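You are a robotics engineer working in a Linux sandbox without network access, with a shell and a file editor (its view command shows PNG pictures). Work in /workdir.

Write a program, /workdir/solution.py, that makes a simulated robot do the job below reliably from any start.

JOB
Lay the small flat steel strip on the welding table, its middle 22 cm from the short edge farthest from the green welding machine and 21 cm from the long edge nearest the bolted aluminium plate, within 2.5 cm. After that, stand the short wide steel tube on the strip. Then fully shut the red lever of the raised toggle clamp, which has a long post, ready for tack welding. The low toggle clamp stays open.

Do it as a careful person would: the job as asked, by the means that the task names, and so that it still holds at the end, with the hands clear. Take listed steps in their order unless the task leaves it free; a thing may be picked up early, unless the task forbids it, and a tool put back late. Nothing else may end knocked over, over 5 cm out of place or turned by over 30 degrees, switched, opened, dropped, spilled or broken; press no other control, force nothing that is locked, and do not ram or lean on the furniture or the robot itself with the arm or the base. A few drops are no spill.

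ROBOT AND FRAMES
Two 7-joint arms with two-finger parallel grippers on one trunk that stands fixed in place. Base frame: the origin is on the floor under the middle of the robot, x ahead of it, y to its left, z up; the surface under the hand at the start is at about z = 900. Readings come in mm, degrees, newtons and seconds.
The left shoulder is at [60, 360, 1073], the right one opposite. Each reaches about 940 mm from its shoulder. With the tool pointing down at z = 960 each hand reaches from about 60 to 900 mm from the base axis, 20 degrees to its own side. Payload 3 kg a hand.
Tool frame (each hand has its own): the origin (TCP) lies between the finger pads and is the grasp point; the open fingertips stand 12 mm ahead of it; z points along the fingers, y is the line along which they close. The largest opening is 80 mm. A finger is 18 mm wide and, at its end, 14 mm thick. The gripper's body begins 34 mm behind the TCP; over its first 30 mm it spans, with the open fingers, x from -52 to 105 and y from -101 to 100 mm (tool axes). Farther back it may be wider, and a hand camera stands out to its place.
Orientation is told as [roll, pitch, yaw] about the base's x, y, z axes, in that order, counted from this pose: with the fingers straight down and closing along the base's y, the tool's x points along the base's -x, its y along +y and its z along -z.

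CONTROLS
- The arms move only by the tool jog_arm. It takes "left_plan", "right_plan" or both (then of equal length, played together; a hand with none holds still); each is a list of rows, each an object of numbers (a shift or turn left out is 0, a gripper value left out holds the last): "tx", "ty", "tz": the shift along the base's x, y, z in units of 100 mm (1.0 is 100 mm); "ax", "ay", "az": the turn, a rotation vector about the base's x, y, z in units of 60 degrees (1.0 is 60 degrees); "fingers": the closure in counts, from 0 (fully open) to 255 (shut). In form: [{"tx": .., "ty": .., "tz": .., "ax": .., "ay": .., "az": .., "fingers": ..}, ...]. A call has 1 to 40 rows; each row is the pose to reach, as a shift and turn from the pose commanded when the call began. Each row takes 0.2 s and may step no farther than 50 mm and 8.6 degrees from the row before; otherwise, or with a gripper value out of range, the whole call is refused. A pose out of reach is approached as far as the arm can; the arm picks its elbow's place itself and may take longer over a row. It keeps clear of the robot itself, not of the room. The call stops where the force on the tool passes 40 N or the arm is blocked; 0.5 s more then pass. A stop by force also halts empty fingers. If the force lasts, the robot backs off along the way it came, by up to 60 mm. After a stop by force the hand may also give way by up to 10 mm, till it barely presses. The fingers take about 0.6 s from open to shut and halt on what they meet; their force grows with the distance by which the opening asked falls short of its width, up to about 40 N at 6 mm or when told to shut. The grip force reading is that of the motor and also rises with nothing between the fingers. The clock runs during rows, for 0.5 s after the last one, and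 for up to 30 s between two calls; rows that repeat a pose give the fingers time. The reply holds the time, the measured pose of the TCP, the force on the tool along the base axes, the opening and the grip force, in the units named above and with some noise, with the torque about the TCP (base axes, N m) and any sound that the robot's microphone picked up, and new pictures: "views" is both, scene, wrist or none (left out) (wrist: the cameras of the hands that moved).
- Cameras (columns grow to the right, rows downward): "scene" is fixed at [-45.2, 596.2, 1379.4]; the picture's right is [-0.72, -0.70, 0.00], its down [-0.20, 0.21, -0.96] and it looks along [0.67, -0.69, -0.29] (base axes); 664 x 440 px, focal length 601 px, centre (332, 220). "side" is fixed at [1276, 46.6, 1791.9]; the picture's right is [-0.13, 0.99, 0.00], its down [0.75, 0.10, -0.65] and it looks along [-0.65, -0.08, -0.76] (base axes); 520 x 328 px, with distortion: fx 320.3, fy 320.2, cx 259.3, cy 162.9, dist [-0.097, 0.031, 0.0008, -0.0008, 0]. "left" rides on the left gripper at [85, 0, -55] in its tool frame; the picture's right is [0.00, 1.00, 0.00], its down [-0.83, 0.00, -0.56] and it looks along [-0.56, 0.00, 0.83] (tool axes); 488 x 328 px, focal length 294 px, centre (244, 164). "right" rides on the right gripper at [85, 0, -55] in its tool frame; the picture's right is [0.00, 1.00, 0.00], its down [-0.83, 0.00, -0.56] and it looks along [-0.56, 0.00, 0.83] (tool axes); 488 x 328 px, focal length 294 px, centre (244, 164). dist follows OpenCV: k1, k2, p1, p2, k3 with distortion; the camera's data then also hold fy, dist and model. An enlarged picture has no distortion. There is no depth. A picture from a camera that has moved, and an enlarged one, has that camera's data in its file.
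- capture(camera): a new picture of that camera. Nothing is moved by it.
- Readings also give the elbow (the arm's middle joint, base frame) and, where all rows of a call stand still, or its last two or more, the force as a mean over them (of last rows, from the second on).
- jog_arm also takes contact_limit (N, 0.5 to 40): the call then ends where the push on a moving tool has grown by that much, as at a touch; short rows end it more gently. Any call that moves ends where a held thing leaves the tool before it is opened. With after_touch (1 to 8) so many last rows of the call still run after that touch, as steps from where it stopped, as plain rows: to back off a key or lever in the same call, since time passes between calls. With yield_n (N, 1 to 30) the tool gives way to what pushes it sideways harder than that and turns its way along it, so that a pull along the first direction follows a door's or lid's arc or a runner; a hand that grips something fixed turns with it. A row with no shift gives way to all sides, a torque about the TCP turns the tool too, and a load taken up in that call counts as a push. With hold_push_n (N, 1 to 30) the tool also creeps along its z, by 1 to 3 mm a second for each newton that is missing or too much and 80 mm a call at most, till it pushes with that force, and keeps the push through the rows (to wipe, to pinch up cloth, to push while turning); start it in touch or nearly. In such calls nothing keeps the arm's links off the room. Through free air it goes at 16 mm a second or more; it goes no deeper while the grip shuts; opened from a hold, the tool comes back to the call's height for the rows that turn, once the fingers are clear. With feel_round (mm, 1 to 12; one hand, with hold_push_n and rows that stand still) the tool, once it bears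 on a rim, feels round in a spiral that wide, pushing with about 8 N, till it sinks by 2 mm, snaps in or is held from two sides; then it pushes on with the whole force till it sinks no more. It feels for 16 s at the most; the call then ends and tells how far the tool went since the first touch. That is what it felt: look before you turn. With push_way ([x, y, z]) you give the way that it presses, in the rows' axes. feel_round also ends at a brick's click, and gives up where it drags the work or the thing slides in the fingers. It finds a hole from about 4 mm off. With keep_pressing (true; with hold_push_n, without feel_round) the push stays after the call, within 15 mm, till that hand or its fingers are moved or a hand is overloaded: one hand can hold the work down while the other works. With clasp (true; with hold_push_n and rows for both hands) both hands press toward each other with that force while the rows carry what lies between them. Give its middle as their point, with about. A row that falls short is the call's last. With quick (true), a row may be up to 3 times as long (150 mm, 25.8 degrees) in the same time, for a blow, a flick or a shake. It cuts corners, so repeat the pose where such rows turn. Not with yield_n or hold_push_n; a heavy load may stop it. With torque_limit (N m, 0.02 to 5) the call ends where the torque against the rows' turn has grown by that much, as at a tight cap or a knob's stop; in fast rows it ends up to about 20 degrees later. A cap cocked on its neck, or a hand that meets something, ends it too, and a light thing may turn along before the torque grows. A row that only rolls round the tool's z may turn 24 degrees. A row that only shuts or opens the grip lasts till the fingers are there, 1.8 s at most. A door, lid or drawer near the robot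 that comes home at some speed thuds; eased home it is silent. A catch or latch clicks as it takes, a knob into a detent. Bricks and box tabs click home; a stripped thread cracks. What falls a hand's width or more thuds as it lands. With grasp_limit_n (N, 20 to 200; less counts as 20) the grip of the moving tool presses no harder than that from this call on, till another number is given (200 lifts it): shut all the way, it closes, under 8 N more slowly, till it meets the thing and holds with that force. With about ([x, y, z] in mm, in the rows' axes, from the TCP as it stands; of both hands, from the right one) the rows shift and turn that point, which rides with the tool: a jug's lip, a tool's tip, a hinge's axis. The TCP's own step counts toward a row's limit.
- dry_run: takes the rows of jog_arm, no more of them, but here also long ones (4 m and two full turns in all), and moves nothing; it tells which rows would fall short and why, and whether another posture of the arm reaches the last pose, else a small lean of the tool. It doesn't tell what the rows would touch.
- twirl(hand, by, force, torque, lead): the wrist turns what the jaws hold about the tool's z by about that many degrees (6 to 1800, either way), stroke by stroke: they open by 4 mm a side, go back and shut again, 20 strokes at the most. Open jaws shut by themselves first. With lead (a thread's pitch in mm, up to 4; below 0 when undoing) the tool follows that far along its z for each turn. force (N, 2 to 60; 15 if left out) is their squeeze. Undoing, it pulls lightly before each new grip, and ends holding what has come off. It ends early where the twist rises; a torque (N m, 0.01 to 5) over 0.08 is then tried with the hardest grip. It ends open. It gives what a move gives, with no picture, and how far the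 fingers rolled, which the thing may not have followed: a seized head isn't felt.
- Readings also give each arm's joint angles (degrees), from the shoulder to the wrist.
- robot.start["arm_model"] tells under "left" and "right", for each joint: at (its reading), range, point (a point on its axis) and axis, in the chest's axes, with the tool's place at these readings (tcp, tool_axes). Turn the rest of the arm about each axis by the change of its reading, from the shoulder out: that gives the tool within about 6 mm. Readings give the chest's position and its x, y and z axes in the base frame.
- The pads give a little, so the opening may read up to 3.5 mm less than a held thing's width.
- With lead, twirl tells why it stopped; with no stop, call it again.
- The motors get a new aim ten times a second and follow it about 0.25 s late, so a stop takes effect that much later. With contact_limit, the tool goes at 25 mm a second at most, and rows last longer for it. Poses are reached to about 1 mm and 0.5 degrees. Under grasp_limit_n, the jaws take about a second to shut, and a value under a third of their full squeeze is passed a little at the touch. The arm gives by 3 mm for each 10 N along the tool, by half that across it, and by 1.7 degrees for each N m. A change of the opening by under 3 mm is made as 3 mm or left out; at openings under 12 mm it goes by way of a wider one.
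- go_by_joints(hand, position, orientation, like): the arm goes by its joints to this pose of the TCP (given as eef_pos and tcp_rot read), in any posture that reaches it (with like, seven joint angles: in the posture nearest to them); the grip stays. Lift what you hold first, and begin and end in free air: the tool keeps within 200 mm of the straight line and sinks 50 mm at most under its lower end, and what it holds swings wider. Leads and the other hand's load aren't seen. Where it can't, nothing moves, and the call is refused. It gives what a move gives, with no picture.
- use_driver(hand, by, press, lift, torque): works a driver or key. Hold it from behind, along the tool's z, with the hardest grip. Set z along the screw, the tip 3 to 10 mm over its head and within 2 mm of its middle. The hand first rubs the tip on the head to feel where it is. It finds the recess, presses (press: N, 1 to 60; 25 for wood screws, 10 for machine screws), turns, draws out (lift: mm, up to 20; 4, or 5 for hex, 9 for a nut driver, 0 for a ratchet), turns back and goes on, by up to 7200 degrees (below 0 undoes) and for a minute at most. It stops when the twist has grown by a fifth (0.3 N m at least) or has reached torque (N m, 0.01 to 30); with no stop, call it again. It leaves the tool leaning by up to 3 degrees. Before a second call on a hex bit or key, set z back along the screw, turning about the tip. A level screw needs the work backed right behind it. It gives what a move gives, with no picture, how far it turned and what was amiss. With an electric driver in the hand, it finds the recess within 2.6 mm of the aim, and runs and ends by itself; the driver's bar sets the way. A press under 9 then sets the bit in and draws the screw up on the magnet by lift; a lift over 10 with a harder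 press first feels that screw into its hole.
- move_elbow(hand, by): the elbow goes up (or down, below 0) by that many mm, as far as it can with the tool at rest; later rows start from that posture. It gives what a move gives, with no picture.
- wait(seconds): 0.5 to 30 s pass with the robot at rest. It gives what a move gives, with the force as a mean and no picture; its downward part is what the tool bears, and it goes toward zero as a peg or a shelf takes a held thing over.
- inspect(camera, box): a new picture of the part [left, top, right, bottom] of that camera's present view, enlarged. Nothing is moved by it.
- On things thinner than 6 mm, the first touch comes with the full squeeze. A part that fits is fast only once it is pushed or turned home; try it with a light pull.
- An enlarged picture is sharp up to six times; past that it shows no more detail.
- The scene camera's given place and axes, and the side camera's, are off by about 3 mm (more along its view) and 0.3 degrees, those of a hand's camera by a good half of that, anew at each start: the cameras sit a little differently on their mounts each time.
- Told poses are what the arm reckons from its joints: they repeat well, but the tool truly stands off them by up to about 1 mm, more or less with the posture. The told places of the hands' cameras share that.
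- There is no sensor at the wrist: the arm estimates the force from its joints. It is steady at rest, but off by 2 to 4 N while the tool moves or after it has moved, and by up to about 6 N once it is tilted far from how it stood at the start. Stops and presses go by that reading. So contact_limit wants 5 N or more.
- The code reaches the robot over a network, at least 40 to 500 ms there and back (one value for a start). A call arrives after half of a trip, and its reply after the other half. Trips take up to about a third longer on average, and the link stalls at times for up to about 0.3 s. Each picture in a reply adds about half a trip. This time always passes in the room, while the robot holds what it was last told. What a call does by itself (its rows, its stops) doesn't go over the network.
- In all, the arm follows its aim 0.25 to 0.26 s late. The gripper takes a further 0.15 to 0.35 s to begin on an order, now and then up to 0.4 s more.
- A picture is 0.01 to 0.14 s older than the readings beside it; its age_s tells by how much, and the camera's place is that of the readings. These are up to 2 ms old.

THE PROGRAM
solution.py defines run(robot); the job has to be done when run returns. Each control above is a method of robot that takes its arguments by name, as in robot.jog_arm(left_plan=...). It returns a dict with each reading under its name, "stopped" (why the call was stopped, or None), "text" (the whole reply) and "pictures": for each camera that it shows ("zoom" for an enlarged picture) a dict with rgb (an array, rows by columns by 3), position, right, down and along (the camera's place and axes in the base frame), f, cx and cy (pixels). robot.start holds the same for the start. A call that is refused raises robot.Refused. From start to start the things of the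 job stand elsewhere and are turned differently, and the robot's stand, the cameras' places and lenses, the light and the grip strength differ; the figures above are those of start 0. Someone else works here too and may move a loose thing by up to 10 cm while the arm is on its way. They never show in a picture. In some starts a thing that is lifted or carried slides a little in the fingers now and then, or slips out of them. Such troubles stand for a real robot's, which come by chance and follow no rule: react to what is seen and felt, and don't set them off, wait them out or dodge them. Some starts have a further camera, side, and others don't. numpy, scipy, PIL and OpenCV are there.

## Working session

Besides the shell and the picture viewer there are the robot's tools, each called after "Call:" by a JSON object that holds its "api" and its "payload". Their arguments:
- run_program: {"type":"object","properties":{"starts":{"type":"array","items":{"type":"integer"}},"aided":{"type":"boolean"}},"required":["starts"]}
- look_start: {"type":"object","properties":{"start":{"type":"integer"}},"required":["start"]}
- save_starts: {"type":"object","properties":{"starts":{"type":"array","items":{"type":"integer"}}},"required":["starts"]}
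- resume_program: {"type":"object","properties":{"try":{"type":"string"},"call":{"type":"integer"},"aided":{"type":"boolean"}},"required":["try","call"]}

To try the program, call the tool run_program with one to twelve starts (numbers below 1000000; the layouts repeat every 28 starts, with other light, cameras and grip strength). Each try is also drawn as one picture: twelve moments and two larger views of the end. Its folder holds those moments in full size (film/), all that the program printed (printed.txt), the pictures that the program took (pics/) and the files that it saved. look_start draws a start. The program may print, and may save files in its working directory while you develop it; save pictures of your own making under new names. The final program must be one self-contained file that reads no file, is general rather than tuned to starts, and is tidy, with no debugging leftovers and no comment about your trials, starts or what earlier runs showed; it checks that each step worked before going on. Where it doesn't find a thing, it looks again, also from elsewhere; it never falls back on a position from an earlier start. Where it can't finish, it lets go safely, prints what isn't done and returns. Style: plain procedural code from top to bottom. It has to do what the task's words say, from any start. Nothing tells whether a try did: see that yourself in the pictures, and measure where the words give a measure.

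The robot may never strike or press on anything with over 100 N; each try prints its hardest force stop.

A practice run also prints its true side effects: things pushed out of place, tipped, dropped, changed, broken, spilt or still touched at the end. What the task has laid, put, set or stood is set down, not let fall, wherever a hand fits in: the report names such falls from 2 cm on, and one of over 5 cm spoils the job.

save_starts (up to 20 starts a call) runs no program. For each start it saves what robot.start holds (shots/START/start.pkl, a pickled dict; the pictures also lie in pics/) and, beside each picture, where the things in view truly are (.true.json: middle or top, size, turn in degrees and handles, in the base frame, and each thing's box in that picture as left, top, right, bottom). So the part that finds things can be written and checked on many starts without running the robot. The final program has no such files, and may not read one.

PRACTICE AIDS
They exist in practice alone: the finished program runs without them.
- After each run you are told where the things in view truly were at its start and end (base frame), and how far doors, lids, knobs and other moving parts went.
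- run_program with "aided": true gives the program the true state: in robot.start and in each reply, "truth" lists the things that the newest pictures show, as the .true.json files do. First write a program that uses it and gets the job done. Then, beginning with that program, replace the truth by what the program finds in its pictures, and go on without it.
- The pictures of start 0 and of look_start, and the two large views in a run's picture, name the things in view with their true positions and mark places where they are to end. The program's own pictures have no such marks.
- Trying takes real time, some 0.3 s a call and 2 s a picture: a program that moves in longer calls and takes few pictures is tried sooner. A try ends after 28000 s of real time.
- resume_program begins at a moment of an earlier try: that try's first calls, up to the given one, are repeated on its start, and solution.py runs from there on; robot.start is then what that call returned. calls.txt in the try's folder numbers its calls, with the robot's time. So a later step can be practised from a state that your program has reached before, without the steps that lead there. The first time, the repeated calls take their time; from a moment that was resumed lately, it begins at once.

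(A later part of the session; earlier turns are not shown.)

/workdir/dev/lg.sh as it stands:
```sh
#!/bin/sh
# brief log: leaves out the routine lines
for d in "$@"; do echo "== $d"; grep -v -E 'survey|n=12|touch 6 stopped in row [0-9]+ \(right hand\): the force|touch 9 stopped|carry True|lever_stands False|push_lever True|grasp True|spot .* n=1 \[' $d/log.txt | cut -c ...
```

```bash
cd /workdir; cat parts/p4_plan.py parts/p5_act.py parts/p6_job.py
```

```text
CELL = 4.0


def room_field(pictures, table, tube, clamps):
    """The distance to the nearest obstacle, for cells over and round the table."""
    grid = table_grid(table, CELL, 200.0)
    heights = np.arange(0.0, 360.0, CELL)
    top = clutter_heights(pictures, table, grid, tube)
    solid = (heights <= top[..., None]) & (top[..., None] > 0)
    field = {'origin': grid[0, 0], 'axes': np.array([heading(table['yaw']), heading(table['yaw'] + 90), UP]),
             'distance': np.float32(ndimage.distance_transform_edt(~solid, sampling=CELL))}
    return with_rods(field, [rod for clamp in clamps for rod in clamp_rods(clamp)])


def with_rods(field, rods):
    distance = field['distance'].copy()
    for start, end, radius in rods:
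        start, end = (np.array([start, end]) - field['origin']) @ field['axes'].T
        low = np.clip((np.minimum(start, end) - 130) // CELL, 0, distance.shape).astype(int)
        high = np.clip((np.maximum(start, end) + 130) // CELL, 0, distance.shape).astype(int)
        box = tuple(slice(a, b) for a, b in zip(low, high))
        offset = np.moveaxis(np.mgrid[box], 0, -1) * CELL - start
        share = np.clip(offset @ (end - start) / max(np.sum((end - start) ** 2), 1e-9), 0, 1)
        distance[box] = np.minimum(distance[box], np.linalg.norm(offset - share[..., None] * (end - start), axis=-1) - radius)
    return dict(field, distance=distance)


def room_at(field, points):
    cells = np.moveaxis((points - field['origin']) @ field['axes'].T / CELL, -1, 0)
    return ndimage.map_coordinates(field['distance'], cells, order=1, mode='nearest')


# ---------------------------------------------------------------- the arms

def balls(radius, *axes):
    centres = lattice(*axes)
    return np.c_[centres, np.full(len(centres), radius)]


# The right hand without its fingers, as balls (x, y, z, radius) in the tool frame.
HAND_BALLS = np.vstack([
    balls(14, (-7, 7), np.linspace(-88, 88, 11), (-48,)), balls(27, (0,), np.linspace(-75, 75, 7), (-68, -88)),
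    balls(8, (-44,), (-8, 8), (-54, -74)), balls(1, (-51,), (-15, 15), (-46, -81)),
    balls(15, (94,), (0,), (-66,)), balls(1, (97,), (-13, 13), (-50,)), balls(1, (110,), (-13, 13), (-71,)),
    balls(9, (40, 55, 70), (0,), (-83,)), balls(46, (0,), (0,), np.linspace(-125, -245, 7)),
    balls(26, (0,), (-66, -45), (-132,))])
# The right forearm, as balls (back from the wrist, along the wrist's axis, radius).
FOREARM_BALLS = np.array([(0, 0, 49), (0, 42, 49), (0, 84, 49), (50, 92, 38), (100, 85, 33), (150, 72, 33),
                          (195, 40, 45), (240, 0, 58), (300, 0, 58), (370, 0, 70)], float)


def tool_axes(pose):
    turns = np.asarray(pose, float)[..., 3:5] * [1, -1]
    axes = Rotation.from_euler('ZY', turns.reshape(-1, 2), degrees=True).as_matrix() @ FINGERS_DOWN
    return axes.reshape(*turns.shape[:-1], 3, 3)


def forward(arm, angles):
    """For sets of joint angles: a point on each joint's axis, the axes, the TCP and the tool's axes."""
    turn, shift = np.tile(np.eye(3), (len(angles), 1, 1)), np.zeros((len(angles), 3))
    points, axes = [], []
    for k, (point, axis) in enumerate(zip(arm['point'], arm['axis'])):
        points.append(turn @ point + shift)
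        axes.append(turn @ axis)
        turn = turn @ Rotation.from_rotvec((angles[:, k, None] - arm['at'][k]) * axis, degrees=True).as_matrix()
        shift = points[-1] - turn @ point
    return np.stack(points, 1), np.stack(axes, 1), turn @ arm['tcp'] + shift, turn @ arm['tool_axes'].T


def solve(arm, angles, poses, rounds):
    """The joint angles that the arm takes to reach poses from these angles, and how far it falls short."""
    wanted = tool_axes(poses)
    for turn in range(rounds + 1):
        points, axes, tcp, tool = forward(arm, angles)
        error = np.c_[poses[:, :3] - tcp, 200 * Rotation.from_matrix(wanted @ tool.transpose(0, 2, 1)).as_rotvec()]
        if turn == rounds:
            return angles, np.linalg.norm(error, axis=1), points, axes
        moves = np.concatenate([np.cross(axes, tcp[:, None] - points), 200 * axes], 2)
        damped = moves.transpose(0, 2, 1) @ moves + 25 * np.eye(6)
        step = np.degrees(moves @ np.linalg.solve(damped, error[..., None]))[..., 0]
        step /= np.maximum(1, np.abs(step).max(1, keepdims=True) / 15)
        angles = np.clip(angles + step, arm['range'][:, 0] + 3, arm['range'][:, 1] - 3)


def sweep(arm, field, angles, start, end, steps, gap, load=None):
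    """Move many trial arms from one pose to the next: their last angles, least clearance and shortfall."""
    side = 1 if arm['hand'] == 'right' else -1
    poses = start + (end - start) * np.linspace(0, 1, steps + 1)[1:, None, None]
    forearms, short = [], 0.0
    for pose in poses:
        angles, error, points, axes = solve(arm, angles, pose, 3)
        short = np.maximum(short, error)
        forearms.append(points[:, 5, None] + side * (FOREARM_BALLS[:, 1, None] * axes[:, 5, None]
                                                     - FOREARM_BALLS[:, 0, None] * axes[:, 4, None]))
    if field is None:
        return angles, None, short
    tool = tool_axes(poses).swapaxes(-1, -2)
    body = np.concatenate([forearms, poses[..., None, :3] + HAND_BALLS[:, :3] * [1, side, 1] @ tool], 2)
    radii = np.r_[FOREARM_BALLS[:, 2], HAND_BALLS[:, 3]]
    clear = (np.minimum(room_at(field, body), body[..., 2] - field['origin'][2] + 6) - radii).min((0, 2))
    finger = np.array([(0, 7, 5, 8), (0, 8, -6, 9), (0, 13, -17, 11), (0, 16, -27, 12)], float)
    tips = np.tile(np.vstack([finger, finger * [1, -1, 1, 1]]), (len(angles), 1, 1))
    tips[..., 1] += np.sign(tips[..., 1]) * np.reshape(gap, (-1, 1)) / 2
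    tips = tips if load is None else np.concatenate([tips, load], 1)
    tips_clear = room_at(field, poses[..., None, :3] + tips[..., :3] @ tool) - tips[..., 3]
    return angles, np.minimum(clear, tips_clear.min((0, 2)) + 2), short


def risk(clear, short):
    return 30 * np.exp(-np.maximum(clear, 0) / 7) + 5 * np.maximum(-clear, 0) + 15 * np.maximum(short - 0.3, 0)


def search(judge, mean, spread, low, high, rounds, count=160):
    """The best parameters that a cross-entropy search finds, with what judge tells about them."""
    random = np.random.default_rng(0)
    mean, spread = np.array(mean, float), np.array(spread, float)
    kept = np.clip(mean, low, high)[None]
    for _ in range(rounds):
        trials = np.vstack([kept, np.clip(mean + spread * random.normal(size=(count, len(mean))), low, high)])
        verdict = judge(trials)
        order = np.argsort(verdict['cost'])[:count // 8]
        mean, spread = trials[order].mean(0), 0.7 * trials[order].std(0) + 0.33 * spread
        kept = trials[order[:6]]
    return dict({key: value[order[0]] for key, value in verdict.items()}, values=kept[0])


def plan_travel(arm, field, angles, start, end, gap):
    """A way for the empty hand, over two poses between, that keeps the whole arm clear."""
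    turn = np.abs(end - start)[3:].max()

    def judge(vias):
        ways = np.stack(np.broadcast_arrays(start, vias[:, :5], vias[:, 5:], end), 1)
        joints, cost, clears, worst = np.tile(angles, (len(vias), 1)), 0.0, [], 0.0
        for k, steps in enumerate((10, 12 + int(turn / 20), 10)):
            joints, clear, short = sweep(arm, field, joints, ways[:, k], ways[:, k + 1], steps, gap)
            legs = ways[:, k + 1] - ways[:, k]
            stride = np.linalg.norm(legs * [1, 1, 1, 2, 2], axis=1) / steps
            cost = cost + risk(clear - 0.25 * stride, short) + risk(clear / 3, 0) / 6 + stride * steps / 100
            clears.append(clear)
            worst = np.maximum(worst, short)
        lowest = ways[:, 1:3, 2].min(1) - field['origin'][2]
        return {'cost': cost + np.maximum(45 - lowest, 0), 'ways': ways[:, 1:], 'clears': np.stack(clears, 1), 'short': worst}

    def backed(pose, share):
        via = start + (end - start) * share
        rise = np.clip(field['origin'][2] + 280 - pose[2], 0, 110)
        via[:3] = (via[:3] + pose[:3]) / 2 + rise * (0.6 * UP - 0.6 * tool_axes(pose)[:, 2])
        return via

    mean = np.r_[backed(start, 0.15), backed(end, 0.85)]
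    reach = np.tile([400, 400, 400, 120, 60], 2)
    best = None
    for spread, rounds in ((0.06, 3), (0.2, 10)):
        plan = search(judge, mean, spread * reach, mean - reach, mean + reach, rounds, 64 if best is None else 160)
        best = plan if best is None or plan['cost'] < best['cost'] else best
        if best['clears'].min() > 25 and best['short'] < 1:
            break
    return best


# ---------------------------------------------------------------- picking and placing

def load_balls(kind):
    """A thing as balls (ahead, left, up, radius) from the middle of its foot."""
    if kind == 'strip':
        return balls(4, np.linspace(-56, 56, 7), (-21, 21), (3,))
    return np.vstack([np.c_[14 * heading(np.arange(0, 360, 45))[:, :2], np.full((8, 2), 5)], [(0, 0, 19, 19)]])


def plan_transfer(arm, field, angles, start, kind, thing, goal, yaw, pitch, rounds, earlier=None):
    """Choose the grasp, the way in, the carry, the setting down and the way out together.

    yaw and pitch tell round which grasp to search. goal holds the place and how freely it may be missed.
    """
    strip = kind == 'strip'
    on_top = pitch < 0
    ahead = -1.0 if on_top else 1.0
    shape = load_balls(kind)
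    # name: (first guess, spread, lowest, highest)
    free = {'yaw': (yaw, 0 if strip else 30, yaw - 110, yaw + 110),
            'pitch': (pitch, 12, -68, -5) if on_top else (pitch, 10, -5, 40),
            'offset': (20, 20, -45, 45) if strip else (1, 3, -4, 6),
            'height': (0, 0, 0, 0) if strip else (22, 4, 14, 31),
            'gap': (72, 0, 72, 72) if strip else (60, 5, 50, 68),
            'way_in': (60, 20, 15, 95), 'way_out': (50, 20, 10, 95), 'lift': (18, 12, 10, 60),
            'turn': (0, 40, -130, 130), 'miss_x': (0, goal['slack'] / 2, -goal['slack'], goal['slack']),
            'miss_y': (0, goal['slack'] / 2, -goal['slack'], goal['slack']),
            'x1': (0, 30, -150, 150), 'y1': (0, 30, -150, 150), 'yaw1': (0, 15, -60, 60), 'up1': (0, 10, -50, 50),
            'x2': (0, 30, -150, 150), 'y2': (0, 30, -150, 150), 'yaw2': (0, 15, -60, 60), 'up2': (0, 10, -50, 50)}
    mean, spread, low, high = np.array(list(free.values()), float).T
    if earlier is not None:
        mean, spread = np.r_[yaw, earlier[1:]], spread * 0.15 * (np.arange(len(mean)) > 1)

    def judge(trials):
        v = dict(zip(free, trials.T))
        count, tilt = len(trials), np.radians(np.abs(v['pitch']))
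        height = 12 * np.cos(tilt) + 9 * np.sin(tilt) + 1 if strip else v['height']
        miss = np.c_[v['miss_x'], v['miss_y'], np.zeros(count)]

        def holding(place, yaw, up=0.0):
            return np.c_[place - ahead * v['offset'][:, None] * heading(yaw) + (height + up)[:, None] * UP, yaw, v['pitch']]

        def backed(pose, slope):
            way = heading(pose[:, 3]) * -ahead * np.cos(np.radians(slope))[:, None] + np.sin(np.radians(slope))[:, None] * UP
            return pose + np.c_[65 * way, np.zeros((count, 2))]

        def via(share, k):
            place = thing['at'] + (goal['at'] + miss - thing['at']) * share + np.c_[v['x' + k], v['y' + k], np.zeros(count)]
            return holding(place, v['yaw'] + v['turn'] * share + v['yaw' + k], np.maximum(v['lift'] + v['up' + k], 10))

        grasp, put = holding(thing['at'], v['yaw']), holding(goal['at'] + miss, v['yaw'] + v['turn'])
        ways = np.stack([backed(grasp, v['way_in']), grasp, holding(thing['at'], v['yaw'], v['lift']), via(0.3, '1'),
                         via(0.7, '2'), put + [0, 0, 10, 0, 0], put, backed(put, v['way_out'])], 1)
        centres = thing['at'] + shape[:, :3] @ np.stack([heading(v['yaw']), heading(v['yaw'] + 90), np.tile(UP, (count, 1))], 1)
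        load = np.concatenate([(centres - grasp[:, None, :3]) @ tool_axes(grasp), np.tile(shape[:, 3:], (count, 1, 1))], 2)
        width = STRIP_WIDTH if strip else 2 * TUBE_RADIUS
        joints = np.tile(angles, (count, 1))
        joints = sweep(arm, None, joints, start, ways[:, 0], 3 if earlier is not None else 14, 0)[0]
        cost, clears, worst = 0.0, [], 0.0
        for k, steps in enumerate((5, 2, 6, 8, 6, 1, 5)):
            held = 0 < k < 6
            joints, clear, short = sweep(arm, field, joints, ways[:, k], ways[:, k + 1], steps,
                                         np.full(count, width) if held else v['gap'], load if held else None)
            stride = np.linalg.norm((ways[:, k + 1] - ways[:, k]) * [1, 1, 1, 2, 2], axis=1)
            cost = cost + risk(clear - 0.1 * stride / steps, short) + stride / 150
            clears.append(clear)
            worst = np.maximum(worst, short)
        cost += (ways[:, 2:5, 2] - grasp[:, 2:3]).sum(1) / 20 + np.linalg.norm(miss, axis=1) * goal['per_mm']
        cost += (v['way_in'] - 60) ** 2 / 1000 + (v['way_out'] - 55) ** 2 / 1000
        if strip:
            cost += (v['offset'] / 18) ** 2 + (v['pitch'] / 9) ** 2
        else:
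            bite = TUBE_HEIGHT - (height - 12 * np.cos(tilt) - 9 * np.sin(tilt))
            cost += (v['offset'] / 3) ** 2 + ((62 - v['gap']) / 6) ** 2 + (np.maximum(22 - bite, 0) / 3) ** 2
            cost += np.maximum(bite - 26, 0) * 5
        if goal['rest']:
            for up, wanted in ((15, 75), (90, 120)):
                cost += np.maximum(wanted - room_at(field, goal['at'] + miss + up * UP), 0) / 3
        return {'cost': cost, 'ways': ways, 'clears': np.stack(clears, 1), 'short': worst, 'gap': v['gap']}

    return dict(search(judge, mean, spread, low, high, rounds), hand=arm['hand'], goal=goal)


def grasp_seeds(arm, kind, thing):
    """The (yaw, pitch) pairs to search round: the camera under the fingers, and over them."""
    side = 1 if arm['hand'] == 'right' else -1
    facing = bearing(thing['at'] - arm['point'][0])
    if kind == 'strip':
        first = facing + side * 45 + wrap(thing['yaw'] - facing - side * 45, 180.0)
        return [(yaw, 10.0) for yaw in (first, first - 180, first + 180) if -110 < side * (yaw - facing) < 200]
    return [(facing + side * 20, 25.0), (facing + side * 180, -45.0), (facing - side * 95, -35.0)]


# ---------------------------------------------------------------- moving and looking

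# Viewpoints: (hand, from the long edge, from the short edge, height over the table, yaw, pitch).
VIEWS = [('left', -45, 160, 340, 27, 5), ('left', 65, -100, 350, -63, -5), ('left', -15, -120, 400, -50, -15),
         ('left', 305, -50, 330, -55, 0),
         ('right', 15, 390, 350, 0, -15), ('right', 200, 720, 340, 75, 0), ('right', 185, 500, 320, 90, -5),
         ('right', 345, 520, 300, 55, 0), ('right', 465, 450, 300, 185, -42), ('right', 425, 220, 310, 200, -45),
         ('right', 225, 310, 330, 195, -35)]
# Where the hands look for the table, and where they wait: (x, y, height over the table, yaw, pitch).
FIRST_VIEWS = [(400, 150, 430, 0, -20), (420, 290, 410, -50, -12), (350, 50, 430, 20, -30), (520, 150, 430, 0, -30)]
< truncated lines 265-305 >
... pose_of(job, hand)
        turns = Rotation.from_matrix(tool_axes(poses) @ measured_axes(job, hand).T).as_rotvec(degrees=True)
        rows = [dict(zip(('tx', 'ty', 'tz', 'ax', 'ay', 'az'), row))
                for row in np.c_[(poses[:, :3] - here[:3]) / 100, turns / 60].tolist()]
        job['reply'] = job['robot'].jog_arm(**{hand + '_plan': rows}, **({'contact_limit': touch} if touch else {}))
        nearest = np.linalg.norm(poses[:, :3] - job['reply'][hand + '_eef_pos'], axis=1)[::-1].argmin()
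        job['yaw'][hand] = poses[::-1][nearest, 3]
        if job['reply']['stopped']:
            return False
    return True


def set_opening(job, hand, gap):
    """Drive the fingers to this opening, or shut them at 0, and tell the opening reached."""
    rows = [{'fingers': round(255 * (1 - gap / 80))}] * 3
    job['reply'] = job['robot'].jog_arm(**{hand + '_plan': rows})
    return opening(job, hand)


def snap(job, hand):
    picture = dict(job['robot'].capture(camera=hand)['pictures'][hand], hand=hand, gap=opening(job, hand))
    for key in ('position', 'right', 'down', 'along'):
        picture[key] = np.array(picture[key], float)
    return remount(picture, job['errors'])


def obstacles(job, leave_out=None):
    """The distance field with the strip and the tube where they were last seen."""
    rods = []
    if job['tube'] and leave_out != 'tube':
        rods.append((job['tube']['at'] + 10 * UP, job['tube']['at'] + 16 * UP, TUBE_RADIUS + 2))
    return with_rods(job['field'], rods)


def follow(job, hand, ways, clears):
    """Go along planned legs: briskly where there is room, by feel where there is little."""
    for way, clear in zip(ways, clears):
        if not move(job, hand, [way], step=np.clip(clear, 15, 40), touch=10 if clear < 12 else None):
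            return False
    return True


def travel(job, hand, pose):
    """Take the empty hand to a pose. Before the room is known, all poses lie high over the table."""
    pose = np.array(pose, float)
    if np.abs(pose - pose_of(job, hand)).max() < 2:
        return True
    if job['field'] is None:
        return move(job, hand, [pose])
    field, here = obstacles(job), pose_of(job, hand)
    arm, angles, gap = job['arms'][hand], joints(job, hand), opening(job, hand)
    _, clear, short = sweep(arm, field, angles[None], here[None], pose[None], 40, gap)
    if clear[0] > 45 and short[0] < 1:
        return move(job, hand, [pose])
    plan = plan_travel(arm, field, angles, here, pose, gap)
    return plan['clears'].min() > -8 and plan['short'] < 10 and follow(job, hand, plan['ways'], plan['clears'])


def rest(job, hand):
    return travel(job, hand, REST[hand] + np.array([0, 0, job['height'], 0, 0]))


def take_turn(job, hand):
    """Send the other hand out of the way."""
    if not rest(job, 'left' if hand == 'right' else 'right'):
        raise RuntimeError('a hand could not get out of the way')


def view_pose(job, view):
    """A viewpoint as a pose, drawn in toward the shoulder until the arm reaches it with ease."""
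    hand, along, across, height, yaw, pitch = view
    table, arm = job['table'], job['arms'][hand]
    place = table['corner'] + along * heading(table['yaw']) + across * heading(table['yaw'] - 90) + height * UP
    outward = heading(bearing(place - arm['point'][0]))
    poses = np.array([[*(place - back * outward), table['yaw'] + yaw, pitch] for back in range(-20, 300, 10)])
    angles = np.tile(joints(job, hand), (len(poses), 1))
    short = sweep(arm, None, angles, pose_of(job, hand), poses, 25, 0)[2]
    return poses[min(np.argmax(short < 1) + 2, len(poses) - 1)]


def view_from(job, view):
    take_turn(job, view[0])
    travel(job, view[0], view_pose(job, view))
    return snap(job, view[0])


def spot(job, kind, pictures, near):
    if kind == 'strip':
        return find_strip(pictures, job['table'], near)
    found = [find_tube(pictures, job['table'], near, lift) for lift in (0.0, STRIP_HEIGHT)]
    found = [tube for tube in found if tube and (tube['at'][2] > job['table']['z'] + 1) == on_strip(job, tube['at'], 5)]
    return max(found, key=lambda tube: tube['score'], default=None)


def on_strip(job, place, margin):
    """Whether a place lies over the strip, widened by this margin."""
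    if not job['strip']:
        return False
    offset, yaw = place - job['strip']['at'], job['strip']['yaw']
    return bool(abs(offset @ heading(yaw)) < STRIP_LENGTH / 2 + margin
                and abs(offset @ heading(yaw + 90)) < STRIP_WIDTH / 2 + margin)


def look_for(job, kind):
    """Find the strip or the tube anew, from one viewpoint after another, the best placed first."""
    near = job[kind]['at'] if job[kind] else None

    def off_centre(view):
        hand, along, across, height, yaw, pitch = view
        looks_at = np.array([along, across]) + (heading(yaw) * [1, -1, 0])[:2] * (
            (height + 70) * np.tan(np.radians(34 + pitch)) - 90)
        return 1000 * (hand == 'left') + (0 if near is None else np.linalg.norm(looks_at - from_edges(job['table'], near)))

    pictures = []
    for view in sorted(VIEWS, key=off_centre):
        pictures.append(view_from(job, view))
        found = spot(job, kind, pictures, near if len(pictures) < 4 else None) if len(pictures) > 1 else None
        if found:
            job[kind] = found
            return
    raise RuntimeError(f'the {kind} was not found')


def survey(job):
    """Find the table, the clamps, the strip, the tube and what else is in the way."""
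    take_turn(job, 'left')
    pictures = []
    for view in FIRST_VIEWS:
        travel(job, 'left', view + np.array([0, 0, job['height'], 0, 0]))
        pictures.append(snap(job, 'left'))
        job['table'] = find_table(pictures, job['height'])
        if job['table']:
            break
    else:
        raise RuntimeError("the table's corner was not found")
    pictures += [view_from(job, view) for view in VIEWS]
    table = job['table'] = find_table(pictures, job['table']['z']) or job['table']
    job['errors'] = table['errors']
    pictures = [remount(picture, job['errors']) for picture in pictures]
    job['clamps'] = find_clamps(pictures, table)
    for shift in (40, -40):
        if len(job['clamps']) < 2:
            pictures += [view_from(job, (hand, along + shift, across - shift, *others))
                         for hand, along, across, *others in VIEWS if hand == 'left']
            job['clamps'] = find_clamps(pictures, table)
    if len(job['clamps']) < 2:
        raise RuntimeError('the two clamps were not found')
    for kind in ('strip', 'tube'):
        job[kind] = spot(job, kind, pictures, None)
        if not job[kind]:
            look_for(job, kind)
    job['field'] = room_field(pictures, table, job['tube'], job['clamps'])


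# ---------------------------------------------------------------- the steps of the job

def strip_goal(job):
    table = job['table']
    return table['corner'] + GOAL_FROM_LONG_EDGE * heading(table['yaw']) + GOAL_FROM_SHORT_EDGE * heading(table['yaw'] - 90)


def in_place(job, kind):
    if kind == 'strip':
        return np.hypot(*(job['strip']['at'] - strip_goal(job))[:2]) < 12
    return on_strip(job, job['tube']['at'], -14) and np.hypot(*(job['tube']['at'] - job['strip']['at'])[:2]) < 16


def choose_transfer(job, kind, field):
    """The best way to the goal or, where that is tight, to a free spot from which to grasp again."""
    thing = job[kind]
    target = strip_goal(job) if kind == 'strip' else job['strip']['at'] + STRIP_HEIGHT * UP
    direct = {'at': target, 'slack': 5, 'per_mm': 0.5, 'rest': False}
    staged = {'at': strip_goal(job) + 150 * heading(job['table']['yaw'] - 55), 'slack': 150, 'per_mm': 0.02, 'rest': True}
    options = [('right', direct, 0), ('right', staged, 12), ('left', staged, 20)]
    best = None
    for hand, goal, extra in options:
        if best is not None and best['cost'] < extra + 12:
            break
        arm = job['arms'][hand]
        for yaw, pitch in grasp_seeds(arm, kind, thing):
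            plan = plan_transfer(arm, field, joints(job, hand), pose_of(job, hand), kind, thing, goal, yaw, pitch, 14)
            plan['cost'] += extra
            best = plan if best is None or plan['cost'] < best['cost'] else best
    return best


def grasp(job, kind, plan):
    """Go in round the thing and shut the fingers. True if they hold something of its width."""
    hand, (above, pose) = plan['hand'], plan['ways'][:2]
    tight = plan['clears'][0] < 15
    close = pose + (above - pose) * min(1.0, (20 if kind == 'strip' else 36) / max(above[2] - pose[2], 1))
    arrived = move(job, hand, [close], step=15, touch=10 if tight else None)
    if arrived and kind == 'strip':
        move(job, hand, [pose + [0, 0, 3, 0, 0], pose - [0, 0, 7, 0, 0]], step=4, touch=6, smooth=True)
        touched = pose_of(job, hand)
        arrived = touched[2] < pose[2] + 4
        if arrived:
            move(job, hand, [touched + [0, 0, 0.8, 0, 0]])
    elif arrived:
        arrived = move(job, hand, [pose], step=5, touch=8) or np.linalg.norm((pose_of(job, hand) - pose)[:3]) < 4
    if not arrived:
        return False
    width = STRIP_WIDTH if kind == 'strip' else 2 * TUBE_RADIUS
    return abs(set_opening(job, hand, 0) - (width - 2)) < 5


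def carry(job, plan):
    """Carry what is held along the plan, low over the table, and lower it until it touches."""
    hand, held = plan['hand'], opening(job, plan['hand'])
    lower = np.array([0, 0, pose_of(job, hand)[2] - plan['ways'][1][2], 0, 0])
    lower[2] = np.clip(lower[2], -4, 4)
    for way, clear in zip(plan['ways'][2:6], plan['clears'][1:5]):
        going = move(job, hand, [way + lower], step=np.clip(clear, 12, 20), touch=10 if clear < 10 else None)
        if not going or opening(job, hand) < held - 6:
            return False
    move(job, hand, [plan['ways'][6] + lower - [0, 0, 8, 0, 0]], step=3, touch=6, smooth=True)
    return opening(job, hand) > held - 6


def put_down_here(job, kind, plan):
    """After a stop on the way: lower what is still held where it is, and note where that was."""
    hand = plan['hand']
    here = pose_of(job, hand)
    if opening(job, hand) > 10:
        move(job, hand, [np.r_[here[:2], plan['ways'][1][2] - 6, here[3:]]], step=4, touch=6, smooth=True)
    job[kind] = dict(job[kind], at=np.r_[here[:2], job['table']['z']])


def transfer(job, kind):
    """One try at picking the thing up and setting it down. True if its place is known afterwards."""
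    field = obstacles(job, leave_out=kind)
    plan = choose_transfer(job, kind, field)
    hand = plan['hand']
    if plan['clears'].min() < -12 or plan['short'] > 6:
        raise RuntimeError(f'there is no clear way to the {kind}')
    take_turn(job, hand)
    if not travel(job, hand, plan['ways'][0]):
        return False
    set_opening(job, hand, plan['gap'])
    seen = spot(job, kind, [snap(job, hand)], job[kind]['at'])
    if not seen:
        return False
    turned = wrap(seen['yaw'] - job[kind]['yaw'], 180.0)
    moved = np.linalg.norm(seen['at'] - job[kind]['at']) > 8 or abs(turned) > 6
    job[kind] = seen
    if moved:
        return False
    plan = plan_transfer(job['arms'][hand], field, joints(job, hand), pose_of(job, hand), kind, seen, plan['goal'],
                         plan['values'][0] + turned, plan['values'][1], 5, plan['values'])
    move(job, hand, [plan['ways'][0]], step=15)
    if not grasp(job, kind, plan):
        set_opening(job, hand, plan['gap'])
        move(job, hand, [plan['ways'][0]], step=15)
        return False
    if carry(job, plan):
        offset = (job[kind]['at'] - plan['ways'][1][:3]) @ tool_axes(plan['ways'][1])
        job[kind] = dict(job[kind], at=plan['ways'][6][:3] + tool_axes(plan['ways'][6]) @ offset)
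        way_out = plan['ways'][7]
    else:
        put_down_here(job, kind, plan)
        way_out = pose_of(job, hand) + [0, 0, 40, 0, 0]
    set_opening(job, hand, plan['gap'])
    move(job, hand, [way_out], step=12, touch=10 if plan['clears'][6] < 12 else None)
    set_opening(job, hand, 80)
    seen = spot(job, kind, [snap(job, hand)], job[kind]['at'])
    if seen and np.linalg.norm(seen['at'] - job[kind]['at']) < 15:
        job[kind] = seen
        return True
    return False


def bring(job, kind):
    for _ in range(10):
        if in_place(job, kind):
            return
        if not transfer(job, kind):
            look_for(job, kind)
    if not in_place(job, kind):
        raise RuntimeError(f'the {kind} could not be put in its place')


# The fingertips' way (backward, up) in the clamp's frame: down before the lever, then round with it.
LEVER_WAY = [(-28, 245), (-28, 155), (5, 155), (20, 153), (35, 150), (50, 143), (65, 133), (78, 121), (88, 108),
             (95, 95), (99, 85), (101, 77), (102, 71), (102, 54)]
LEVER_SHUT_HEIGHT = 63.0


def push_lever(job):
    """Push the raised clamp's lever over with shut fingers. True if it came down to its stop."""
    clamp = job['clamps'][0]
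    ways = np.c_[in_clamp(clamp, LEVER_WAY), np.tile([wrap(clamp['yaw'] - 180), 0], (len(LEVER_WAY), 1))]
    take_turn(job, 'left')
    if not travel(job, 'left', ways[0]):
        return False
    set_opening(job, 'left', 0)
    down = move(job, 'left', ways[1:2], step=15) and move(job, 'left', ways[2:-1], step=5, touch=20, smooth=True)
    if down:
        move(job, 'left', ways[-1:], step=2, touch=9, smooth=True)
    end = pose_of(job, 'left')
    move(job, 'left', [np.r_[end[:2], ways[0][2], end[3:]]], step=20)
    set_opening(job, 'left', 80)
    return down and end[2] - clamp['pivot'][2] < LEVER_SHUT_HEIGHT + 4


def lever_stands(pictures, clamp):
    lever = in_clamp(clamp, lattice((clamp['lever'] + 2,), np.linspace(115, 170, 8), (-3, 3)))
    return mean_at(pictures, [redness(picture) for picture in pictures], lever) > 0.4


def shut_clamp(job):
    for _ in range(3):
        at_stop = push_lever(job)
        pictures = [view_from(job, view) for view in VIEWS[1::-1]]
        if lever_stands(pictures, job['clamps'][0]):
            job['clamps'][0] = fit_clamp(pictures, job['clamps'][0])
        elif at_stop:
            return
    raise RuntimeError("the raised clamp's lever did not come down to its stop")


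def run(robot):
    job = {'robot': robot, 'reply': robot.start, 'height': NOMINAL_TABLE_HEIGHT,
           'arms': {hand: read_arm(robot.start, hand) for hand in REST}, 'yaw': dict.fromkeys(REST, 0.0),
           'errors': dict.fromkeys(REST, np.zeros(6)), 'field': None, 'strip': None, 'tube': None}
    to_do = ['lay the strip', 'stand the tube on it', 'shut the raised clamp']
    try:
        survey(job)
        bring(job, 'strip')
        to_do.pop(0)
        bring(job, 'tube')
        to_do.pop(0)
        shut_clamp(job)
        to_do.pop(0)
    except (RuntimeError, robot.Refused) as trouble:
        print(f'Stopped, because {trouble}. Not done: {", ".join(to_do)}.')
    for hand in REST:
        rest(job, hand)
```

```bash
cd /workdir; sed -n 1,58p parts/p5_act.py; cd runs; ../dev/lg.sh 014_start*
```

```text
# ---------------------------------------------------------------- moving and looking

# Viewpoints: (hand, from the long edge, from the short edge, height over the table, yaw, pitch).
VIEWS = [('left', -45, 160, 340, 27, 5), ('left', 65, -100, 350, -63, -5), ('left', -15, -120, 400, -50, -15),
         ('left', 305, -50, 330, -55, 0),
         ('right', 15, 390, 350, 0, -15), ('right', 200, 720, 340, 75, 0), ('right', 185, 500, 320, 90, -5),
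         ('right', 345, 520, 300, 55, 0), ('right', 465, 450, 300, 185, -42), ('right', 425, 220, 310, 200, -45),
         ('right', 225, 310, 330, 195, -35)]
# Where the hands look for the table, and where they wait: (x, y, height over the table, yaw, pitch).
FIRST_VIEWS = [(400, 150, 430, 0, -20), (420, 290, 410, -50, -12), (350, 50, 430, 20, -30), (520, 150, 430, 0, -30)]
REST = {'left': (380, 440, 400, 0, 0), 'right': (380, -440, 400, 0, 0)}
NOMINAL_TABLE_HEIGHT = 900.0


def read_arm(start, hand):
    """The arm's model, carried from the chest's axes into the base frame."""
    chest, axes = np.array(start['chest position'], float), np.array(start['chest axes'], float)
    model = {key: np.array(start['arm_model'][hand][key], float)
             for key in ('at', 'range', 'point', 'axis', 'tcp', 'tool_axes')}
    return dict(model, hand=hand, point=chest + model['point'] @ axes, axis=model['axis'] @ axes,
                tcp=chest + model['tcp'] @ axes, tool_axes=model['tool_axes'] @ axes)


def joints(job, hand):
    return np.array(job['reply'][hand + '_joint angles'], float)


def opening(job, hand):
    return job['reply'][hand + '_finger_gap']


def measured_axes(job, hand):
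    return Rotation.from_euler('xyz', job['reply'][hand + '_tcp_rot'], degrees=True).as_matrix() @ FINGERS_DOWN


def pose_of(job, hand):
    axes = measured_axes(job, hand)
    yaw = job['yaw'][hand] + wrap(bearing(axes[:, 1]) - 90 - job['yaw'][hand])
    return np.array([*job['reply'][hand + '_eef_pos'], yaw, np.degrees(np.arctan2(axes[:, 2] @ heading(yaw), -axes[2, 2]))])


def move(job, hand, ways, step=40.0, touch=None, smooth=False):
    """Go through these poses on straight lines. True if nothing stopped the hand."""
    path = [pose_of(job, hand)]
    for way in ways:
        change = way - path[-1]
        count = int(max(np.linalg.norm(change[:3]) / step, np.linalg.norm(change[3:]) / min(7.5, step / 3))) + 1
        path += list(np.linspace(path[-1], way, count + 1)[1:]) + ([] if smooth else [np.array(way, float)])
    for first in range(1, len(path), 40):
        poses = np.array(path[first:first + 40])
        here = pose_of(job, hand)
        turns = Rotation.from_matrix(tool_axes(poses) @ measured_axes(job, hand).T).as_rotvec(degrees=True)
        rows = [dict(zip(('tx', 'ty', 'tz', 'ax', 'ay', 'az'), row))
                for row in np.c_[(poses[:, :3] - here[:3]) / 100, turns / 60].tolist()]
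        job['reply'] = job['robot'].jog_arm(**{hand + '_plan': rows}, **({'contact_limit': touch} if touch else {}))
        nearest = np.linalg.norm(poses[:, :3] - job['reply'][hand + '_eef_pos'], axis=1)[::-1].argmin()
        job['yaw'][hand] = poses[::-1][nearest, 3]
== 014_start10
[36] choose_transfer right rest=False cost 15 clr [25. 27. 27. 46. 26. 28. 35.] short 0.0 [91. 13. 41.  0. 72. 62. 48. 10. -6. -0. -0.]
[83] choose_transfer right rest=False cost 14 clr [20. 26. 26. 33. 22. 26. 30.] short 0.0 [65. 32.  1. 24. 62. 55. 39. 11.  6.  0.  0.]
== 014_start14
[43] choose_transfer right rest=False cost 23 clr [23. 10. 27. 40. 28. 29. 36.] short 0.0 [91. 12. 44.  0. 72. 62. 50. 10. -5. -0.  0.]
[98] choose_transfer right rest=False cost 12 clr [21. 26. 32. 33. 22. 25. 29.] short 0.0 [17. 32.  2. 24. 62. 58. 38. 12. 55.  0.  0.]
== 014_start17
[36] choose_transfer right rest=False cost 13 clr [27. 26. 33. 51. 32. 34. 38.] short 0.0 [ 91.  16.  37.   0.  72.  58.  55.  10. -10.   0.  -0.]
[76] move right to [ 647.3 -170.3  925.1   86.6   16.2] err [-0.5  0.2  0.7  0.2  0.1] F [0.2, 1.7, 0.5] gap 38.4 touch None stopped in row 4 (right hand): the held thing left the tool;
[76] carry False gap 38.4 at [ 646.8 -170.1  925.8   86.8   16.3]
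[90] spot strip n=2 [ 650.7 -131.6  900.1] yaw 87.2 score 0.81
[90] choose_transfer right rest=False cost 11 clr [41. 46. 47. 47. 27. 30. 34.] short 0.0 [87. 16. 33.  0. 72. 63. 53. 10. -6.  0. -0.]
[123] choose_transfer right rest=True cost 43 clr [12. 18. 23. 26. 43. 35. 41.] short 0.0 [ 78.  21.   0.  28.  59.  78.  46.  54. -61. 127. -43.]
[182] choose_transfer right rest=False cost 11 clr [21. 27. 32. 33. 23. 26. 30.] short 0.0 [18. 31.  1. 23. 61. 61. 41. 12. 54.  0.  0.]
== 014_start18
[41] choose_transfer right rest=False cost 18 clr [19. 22. 33. 39. 21. 24. 30.] short 0.0 [91. 14. 35.  0. 72. 59. 48. 17. -6.  0. -1.]
[89] choose_transfer right rest=True cost 59 clr [ 6. 13. 18. 21. 52. 54. 60.] short 0.0 [168. -23.   6.  28.  59.  48.  55.  38.  37. 103. -30.]
[89] plan_travel clr [42. 50. 18.] short 0.0
[155] choose_transfer right rest=False cost 13 clr [20. 26. 31. 32. 21. 24. 28.] short 0.0 [20. 32.  2. 24. 61. 58. 36. 12. 54. -0. -0.]
== 014_start21
[44] spot strip n=13 [ 808.7 -138.3  899.6] yaw 91.1 score 0.75
[44] spot tube n=13 [ 932.3 -131.9  899.6] yaw 0.0 score 0.89
[44] choose_transfer right rest=False cost 14 clr [31. 28. 32. 47. 32. 34. 39.] short 0.0 [91. 14. 43.  0. 72. 59. 54. 10. -7.  0. -0.]
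[96] choose_transfer right rest=False cost 29 clr [11. 12. 17. 28. 25. 22. 29.] short 0.1 [43. 36.  3. 27. 60. 80. 36. 13. 21. -0. -1.]
== 014_start24
[40] choose_transfer right rest=False cost 16 clr [22. 28. 38. 41. 22. 23. 30.] short 0.0 [91. 13. 36.  0. 72. 57. 46. 15. -6.  0. -0.]
[85] choose_transfer right rest=True cost 24 clr [28. 35. 34. 30. 42. 39. 46.] short 0.0 [-97. -20.   0.  24.  62.  64.  62.  32.  52.   8. -14.]
[148] choose_transfer right rest=False cost 12 clr [20. 26. 32. 32. 22. 25. 29.] short 0.0 [27. 32.  2. 24. 61. 57. 37. 12. 44.  0. -0.]
```

```bash
cd /workdir; cat dev/tt.py dev/t12.py dev/t13.py dev/prep.py dev/v3.py dev/common.py; ls /tmp/prep.pkl
```

```text
from common import *
import time, warnings
np.set_printoptions(linewidth=200,suppress=True,precision=1)
def parts(*names):
    g={}
    for f in sorted(glob.glob('/workdir/parts/p*.py')):
        exec(compile(open(f).read(),f,'exec'),g)
    return g
SETS=[f'009_start{s}' for s in (7,9,5,15,18,24,25,21,17,4)]+[f'008_start{s}' for s in (49,35,43)]
def data(n):
    D=pickle.load(open(f'/workdir/runs/{n}/pics.pkl','rb'))
    for p in D['pics']:
        p['hand']='left' if p['tag'][0]=='L' else 'right'; p['gap']=80.
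    return D
def T(D,n):
    for t in D['truth']:
        if t['name']==n: return np.array(t.get('centre',t.get('top')),float)
    return np.full(3,np.nan)
from tt import *
import sys
warnings.simplefilter('ignore')
globals().update(parts())
DS=pickle.load(open('/tmp/prep.pkl','rb'))
def arms(st):
    o={}
    for h in ('left','right'):
        m={k:np.array(v,float) for k,v in st['arm_model'][h].items() if k in ('at','range','point','axis','tcp','tool_axes')}
        m['point']+=[0,0,1073.]; m['tcp']+=[0,0,1073.]; m['hand']=h; o[h]=m
    return o
def setup(s):
    D=next((D for D in DS if int(D['name'][9:])%28==s and D['name'][:3]=='009'),DS[0])
    tube={'at':T(D,'tube offcut')*[1,1,0]+[0,0,900]}
    F=room_field(D['P'],D['table'],tube,find_clamps(D['P'],D['table']))
    t=truth(s); off=np.array(t['welding table rear corner']['top'])-[650,-60,900]
    F['origin']=F['origin']+off-D['off']; F['origin'][2]=900
    st=load(s); A=arms(st)
    for h,sg in (('left',1),('right',-1)):
        A[h]['pose']=np.array([420,sg*400,1280,0,0.]); r=st
        q=np.array([st[h+'_joint angles']],float)
        A[h]['q']=sweep(A[h],None,q,np.r_[st[h+'_eef_pos'],0,0][None],A[h]['pose'][None],10,0)[0][0]
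    g=lambda n:{'at':np.array(t[n]['centre'],float)*[1,1,0]+[0,0,900],'yaw':90.}
    return F,A,off,g('steel coupon'),g('tube offcut')
def show(tag,p,t0):
    print(tag,p['hand'],'cost %.0f'%p['cost'],'clr',p['clears'].round().astype(int),'short %.1f'%p['short'],p['values'][:11].round().astype(int),'%.0fs'%(time.time()-t0),flush=True)
if __name__=='__main__':
  for s in map(int,sys.argv[1:]):
    F,A,off,strip,tube=setup(s); G=off+[645,0,900.]
    print('--',s,strip['at']-off,tube['at']-off)
    a=A['right']
    for y,p in grasp_seeds(a,'strip',strip):
        t0=time.time(); show('strip',plan_transfer(a,F,a['q'],a['pose'],'strip',strip,{'at':G,'slack':6,'per_mm':.5,'rest':False},y,p,14),t0)
    for y,p in grasp_seeds(a,'tube',tube):
        t0=time.time(); show('tube',plan_transfer(a,F,a['q'],a['pose'],'tube',tube,{'at':G+[0,0,6],'slack':5,'per_mm':.5,'rest':False},y,p,14),t0)
        t0=time.time(); show('stage',plan_transfer(a,F,a['q'],a['pose'],'tube',tube,{'at':G+[90,-120,0],'slack':150,'per_mm':.02,'rest':True},y,p,14),t0)
from t12 import *
for s in map(int,sys.argv[1:]):
    F,A,off,strip,tube=setup(s); G=off+[645,0,900.]
    a=A['right']; f=lambda p:'%s c%.0f m%.0f y%.0f p%.0f o%.0f h%.0f%s'%(p['hand'][0],p['cost'],p['clears'].min(),*p['values'][:4],' SHORT%.0f'%p['short'] if p['short']>1 else '')
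    best=lambda L:min(L,key=lambda p:p['cost'])
    o=[f(best([plan_transfer(a,F,a['q'],a['pose'],'strip',strip,{'at':G,'slack':6,'per_mm':.5,'rest':False},y,p,12) for y,p in grasp_seeds(a,'strip',strip)]))]
    d=best([plan_transfer(a,F,a['q'],a['pose'],'tube',tube,{'at':G+[0,0,6],'slack':5,'per_mm':.5,'rest':False},y,p,12) for y,p in grasp_seeds(a,'tube',tube)]); o.append(f(d))
    if d['clears'].min()<14 or d['short']>1:
      for a in (A['right'],A['left']):
        d=best([plan_transfer(a,F,a['q'],a['pose'],'tube',tube,{'at':G+[90,-120,0],'slack':150,'per_mm':.02,'rest':True},y,p,14) for y,p in grasp_seeds(a,'tube',tube)]); o.append(f(d))
        if d['clears'].min()>14 and d['short']<1: break
    print(s,(tube['at']-off)[:2].astype(int),' | '.join(o),flush=True)
from tt import *
warnings.simplefilter('ignore')
globals().update(parts())
out=[]
for n in SETS:
    D=data(n); table=find_table(D['pics'],900.)
    out.append(dict(name=n,off=D['off'],truth=D['truth'],table=table,P=[remount(p,table['errors']) for p in D['pics']],model=D['start']['arm_model']))
pickle.dump(out,open('/tmp/prep.pkl','wb'))
from common import *
import sys
D=pickle.load(open(f'/workdir/runs/{sys.argv[1]}/log.pkl','rb'))
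a,b=int(sys.argv[2]),int(sys.argv[3]) if len(sys.argv)>3 else None
ims=[]
for k,p in list(enumerate(D['pics']))[a:b]:
    im=p['rgb'].copy(); cv2.putText(im,'%d t%.0f'%(k,p['time']),(5,20),0,.7,(0,255,0),2); ims.append(im)
save('a.png',tile(ims,min(3,len(ims))))
import pickle, json, glob, os, numpy as np, cv2
def load(s):
    return pickle.load(open(f'/workdir/shots/{s}/start.pkl','rb'))
def truth(s):
    d={}
    for f in glob.glob(f'/workdir/shots/{s}/pics/*.true.json'):
        for t in json.load(open(f))['things']:
            d[t['name']]=t
    return d
def save(name,rgb):
    cv2.imwrite('/workdir/view/'+name, cv2.cvtColor(np.ascontiguousarray(rgb),cv2.COLOR_RGB2BGR))
def tile(ims,n):
    h=max(i.shape[0] for i in ims); w=max(i.shape[1] for i in ims)
    r=(len(ims)+n-1)//n
    out=np.zeros((r*h,n*w,3),np.uint8)
    for k,i in enumerate(ims):
        out[k//n*h:k//n*h+i.shape[0],k%n*w:k%n*w+i.shape[1]]=i
    return out
def proj(p, X):
    d=np.asarray(X,float)-p['position']
    z=d@p['along']
    return np.stack([p['cx']+p['f']*(d@p['right'])/z, p['cy']+p['f']*(d@p['down'])/z],-1), z
def rect(p, O, U, V, ur, vr, res=0.5, grid=20, flipv=True):
    us=np.arange(ur[0],ur[1],res); vs=np.arange(vr[0],vr[1],res)
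    if flipv: vs=vs[::-1]
    X=np.array(O,float)+us[None,:,None]*np.array(U,float)+vs[:,None,None]*np.array(V,float)
    uv,z=proj(p,X)
    im=cv2.remap(p['rgb'],(uv[...,0]-.5).astype('f4'),(uv[...,1]-.5).astype('f4'),cv2.INTER_CUBIC)
    if grid:
        ov=im.copy()
        for i,u in enumerate(us):
            if abs(u%grid)<1e-6: cv2.line(ov,(i,0),(i,len(vs)),(0,255,255),1); cv2.putText(im,str(int(u)),(i-10,10),0,.35,(0,255,0));cv2.putText(ov,str(int(u)),(i-10,10),0,.35,(0,255,0))
        for i,v in enumerate(vs):
            if abs(v%grid)<1e-6: cv2.line(ov,(0,i),(len(us),i),(0,255,255),1); cv2.putText(im,str(int(v)),(0,i+3),0,.35,(0,255,0));cv2.putText(ov,str(int(v)),(0,i+3),0,.35,(0,255,0))
        im=cv2.addWeighted(im,.7,ov,.3,0)
    return im
/tmp/prep.pkl
```

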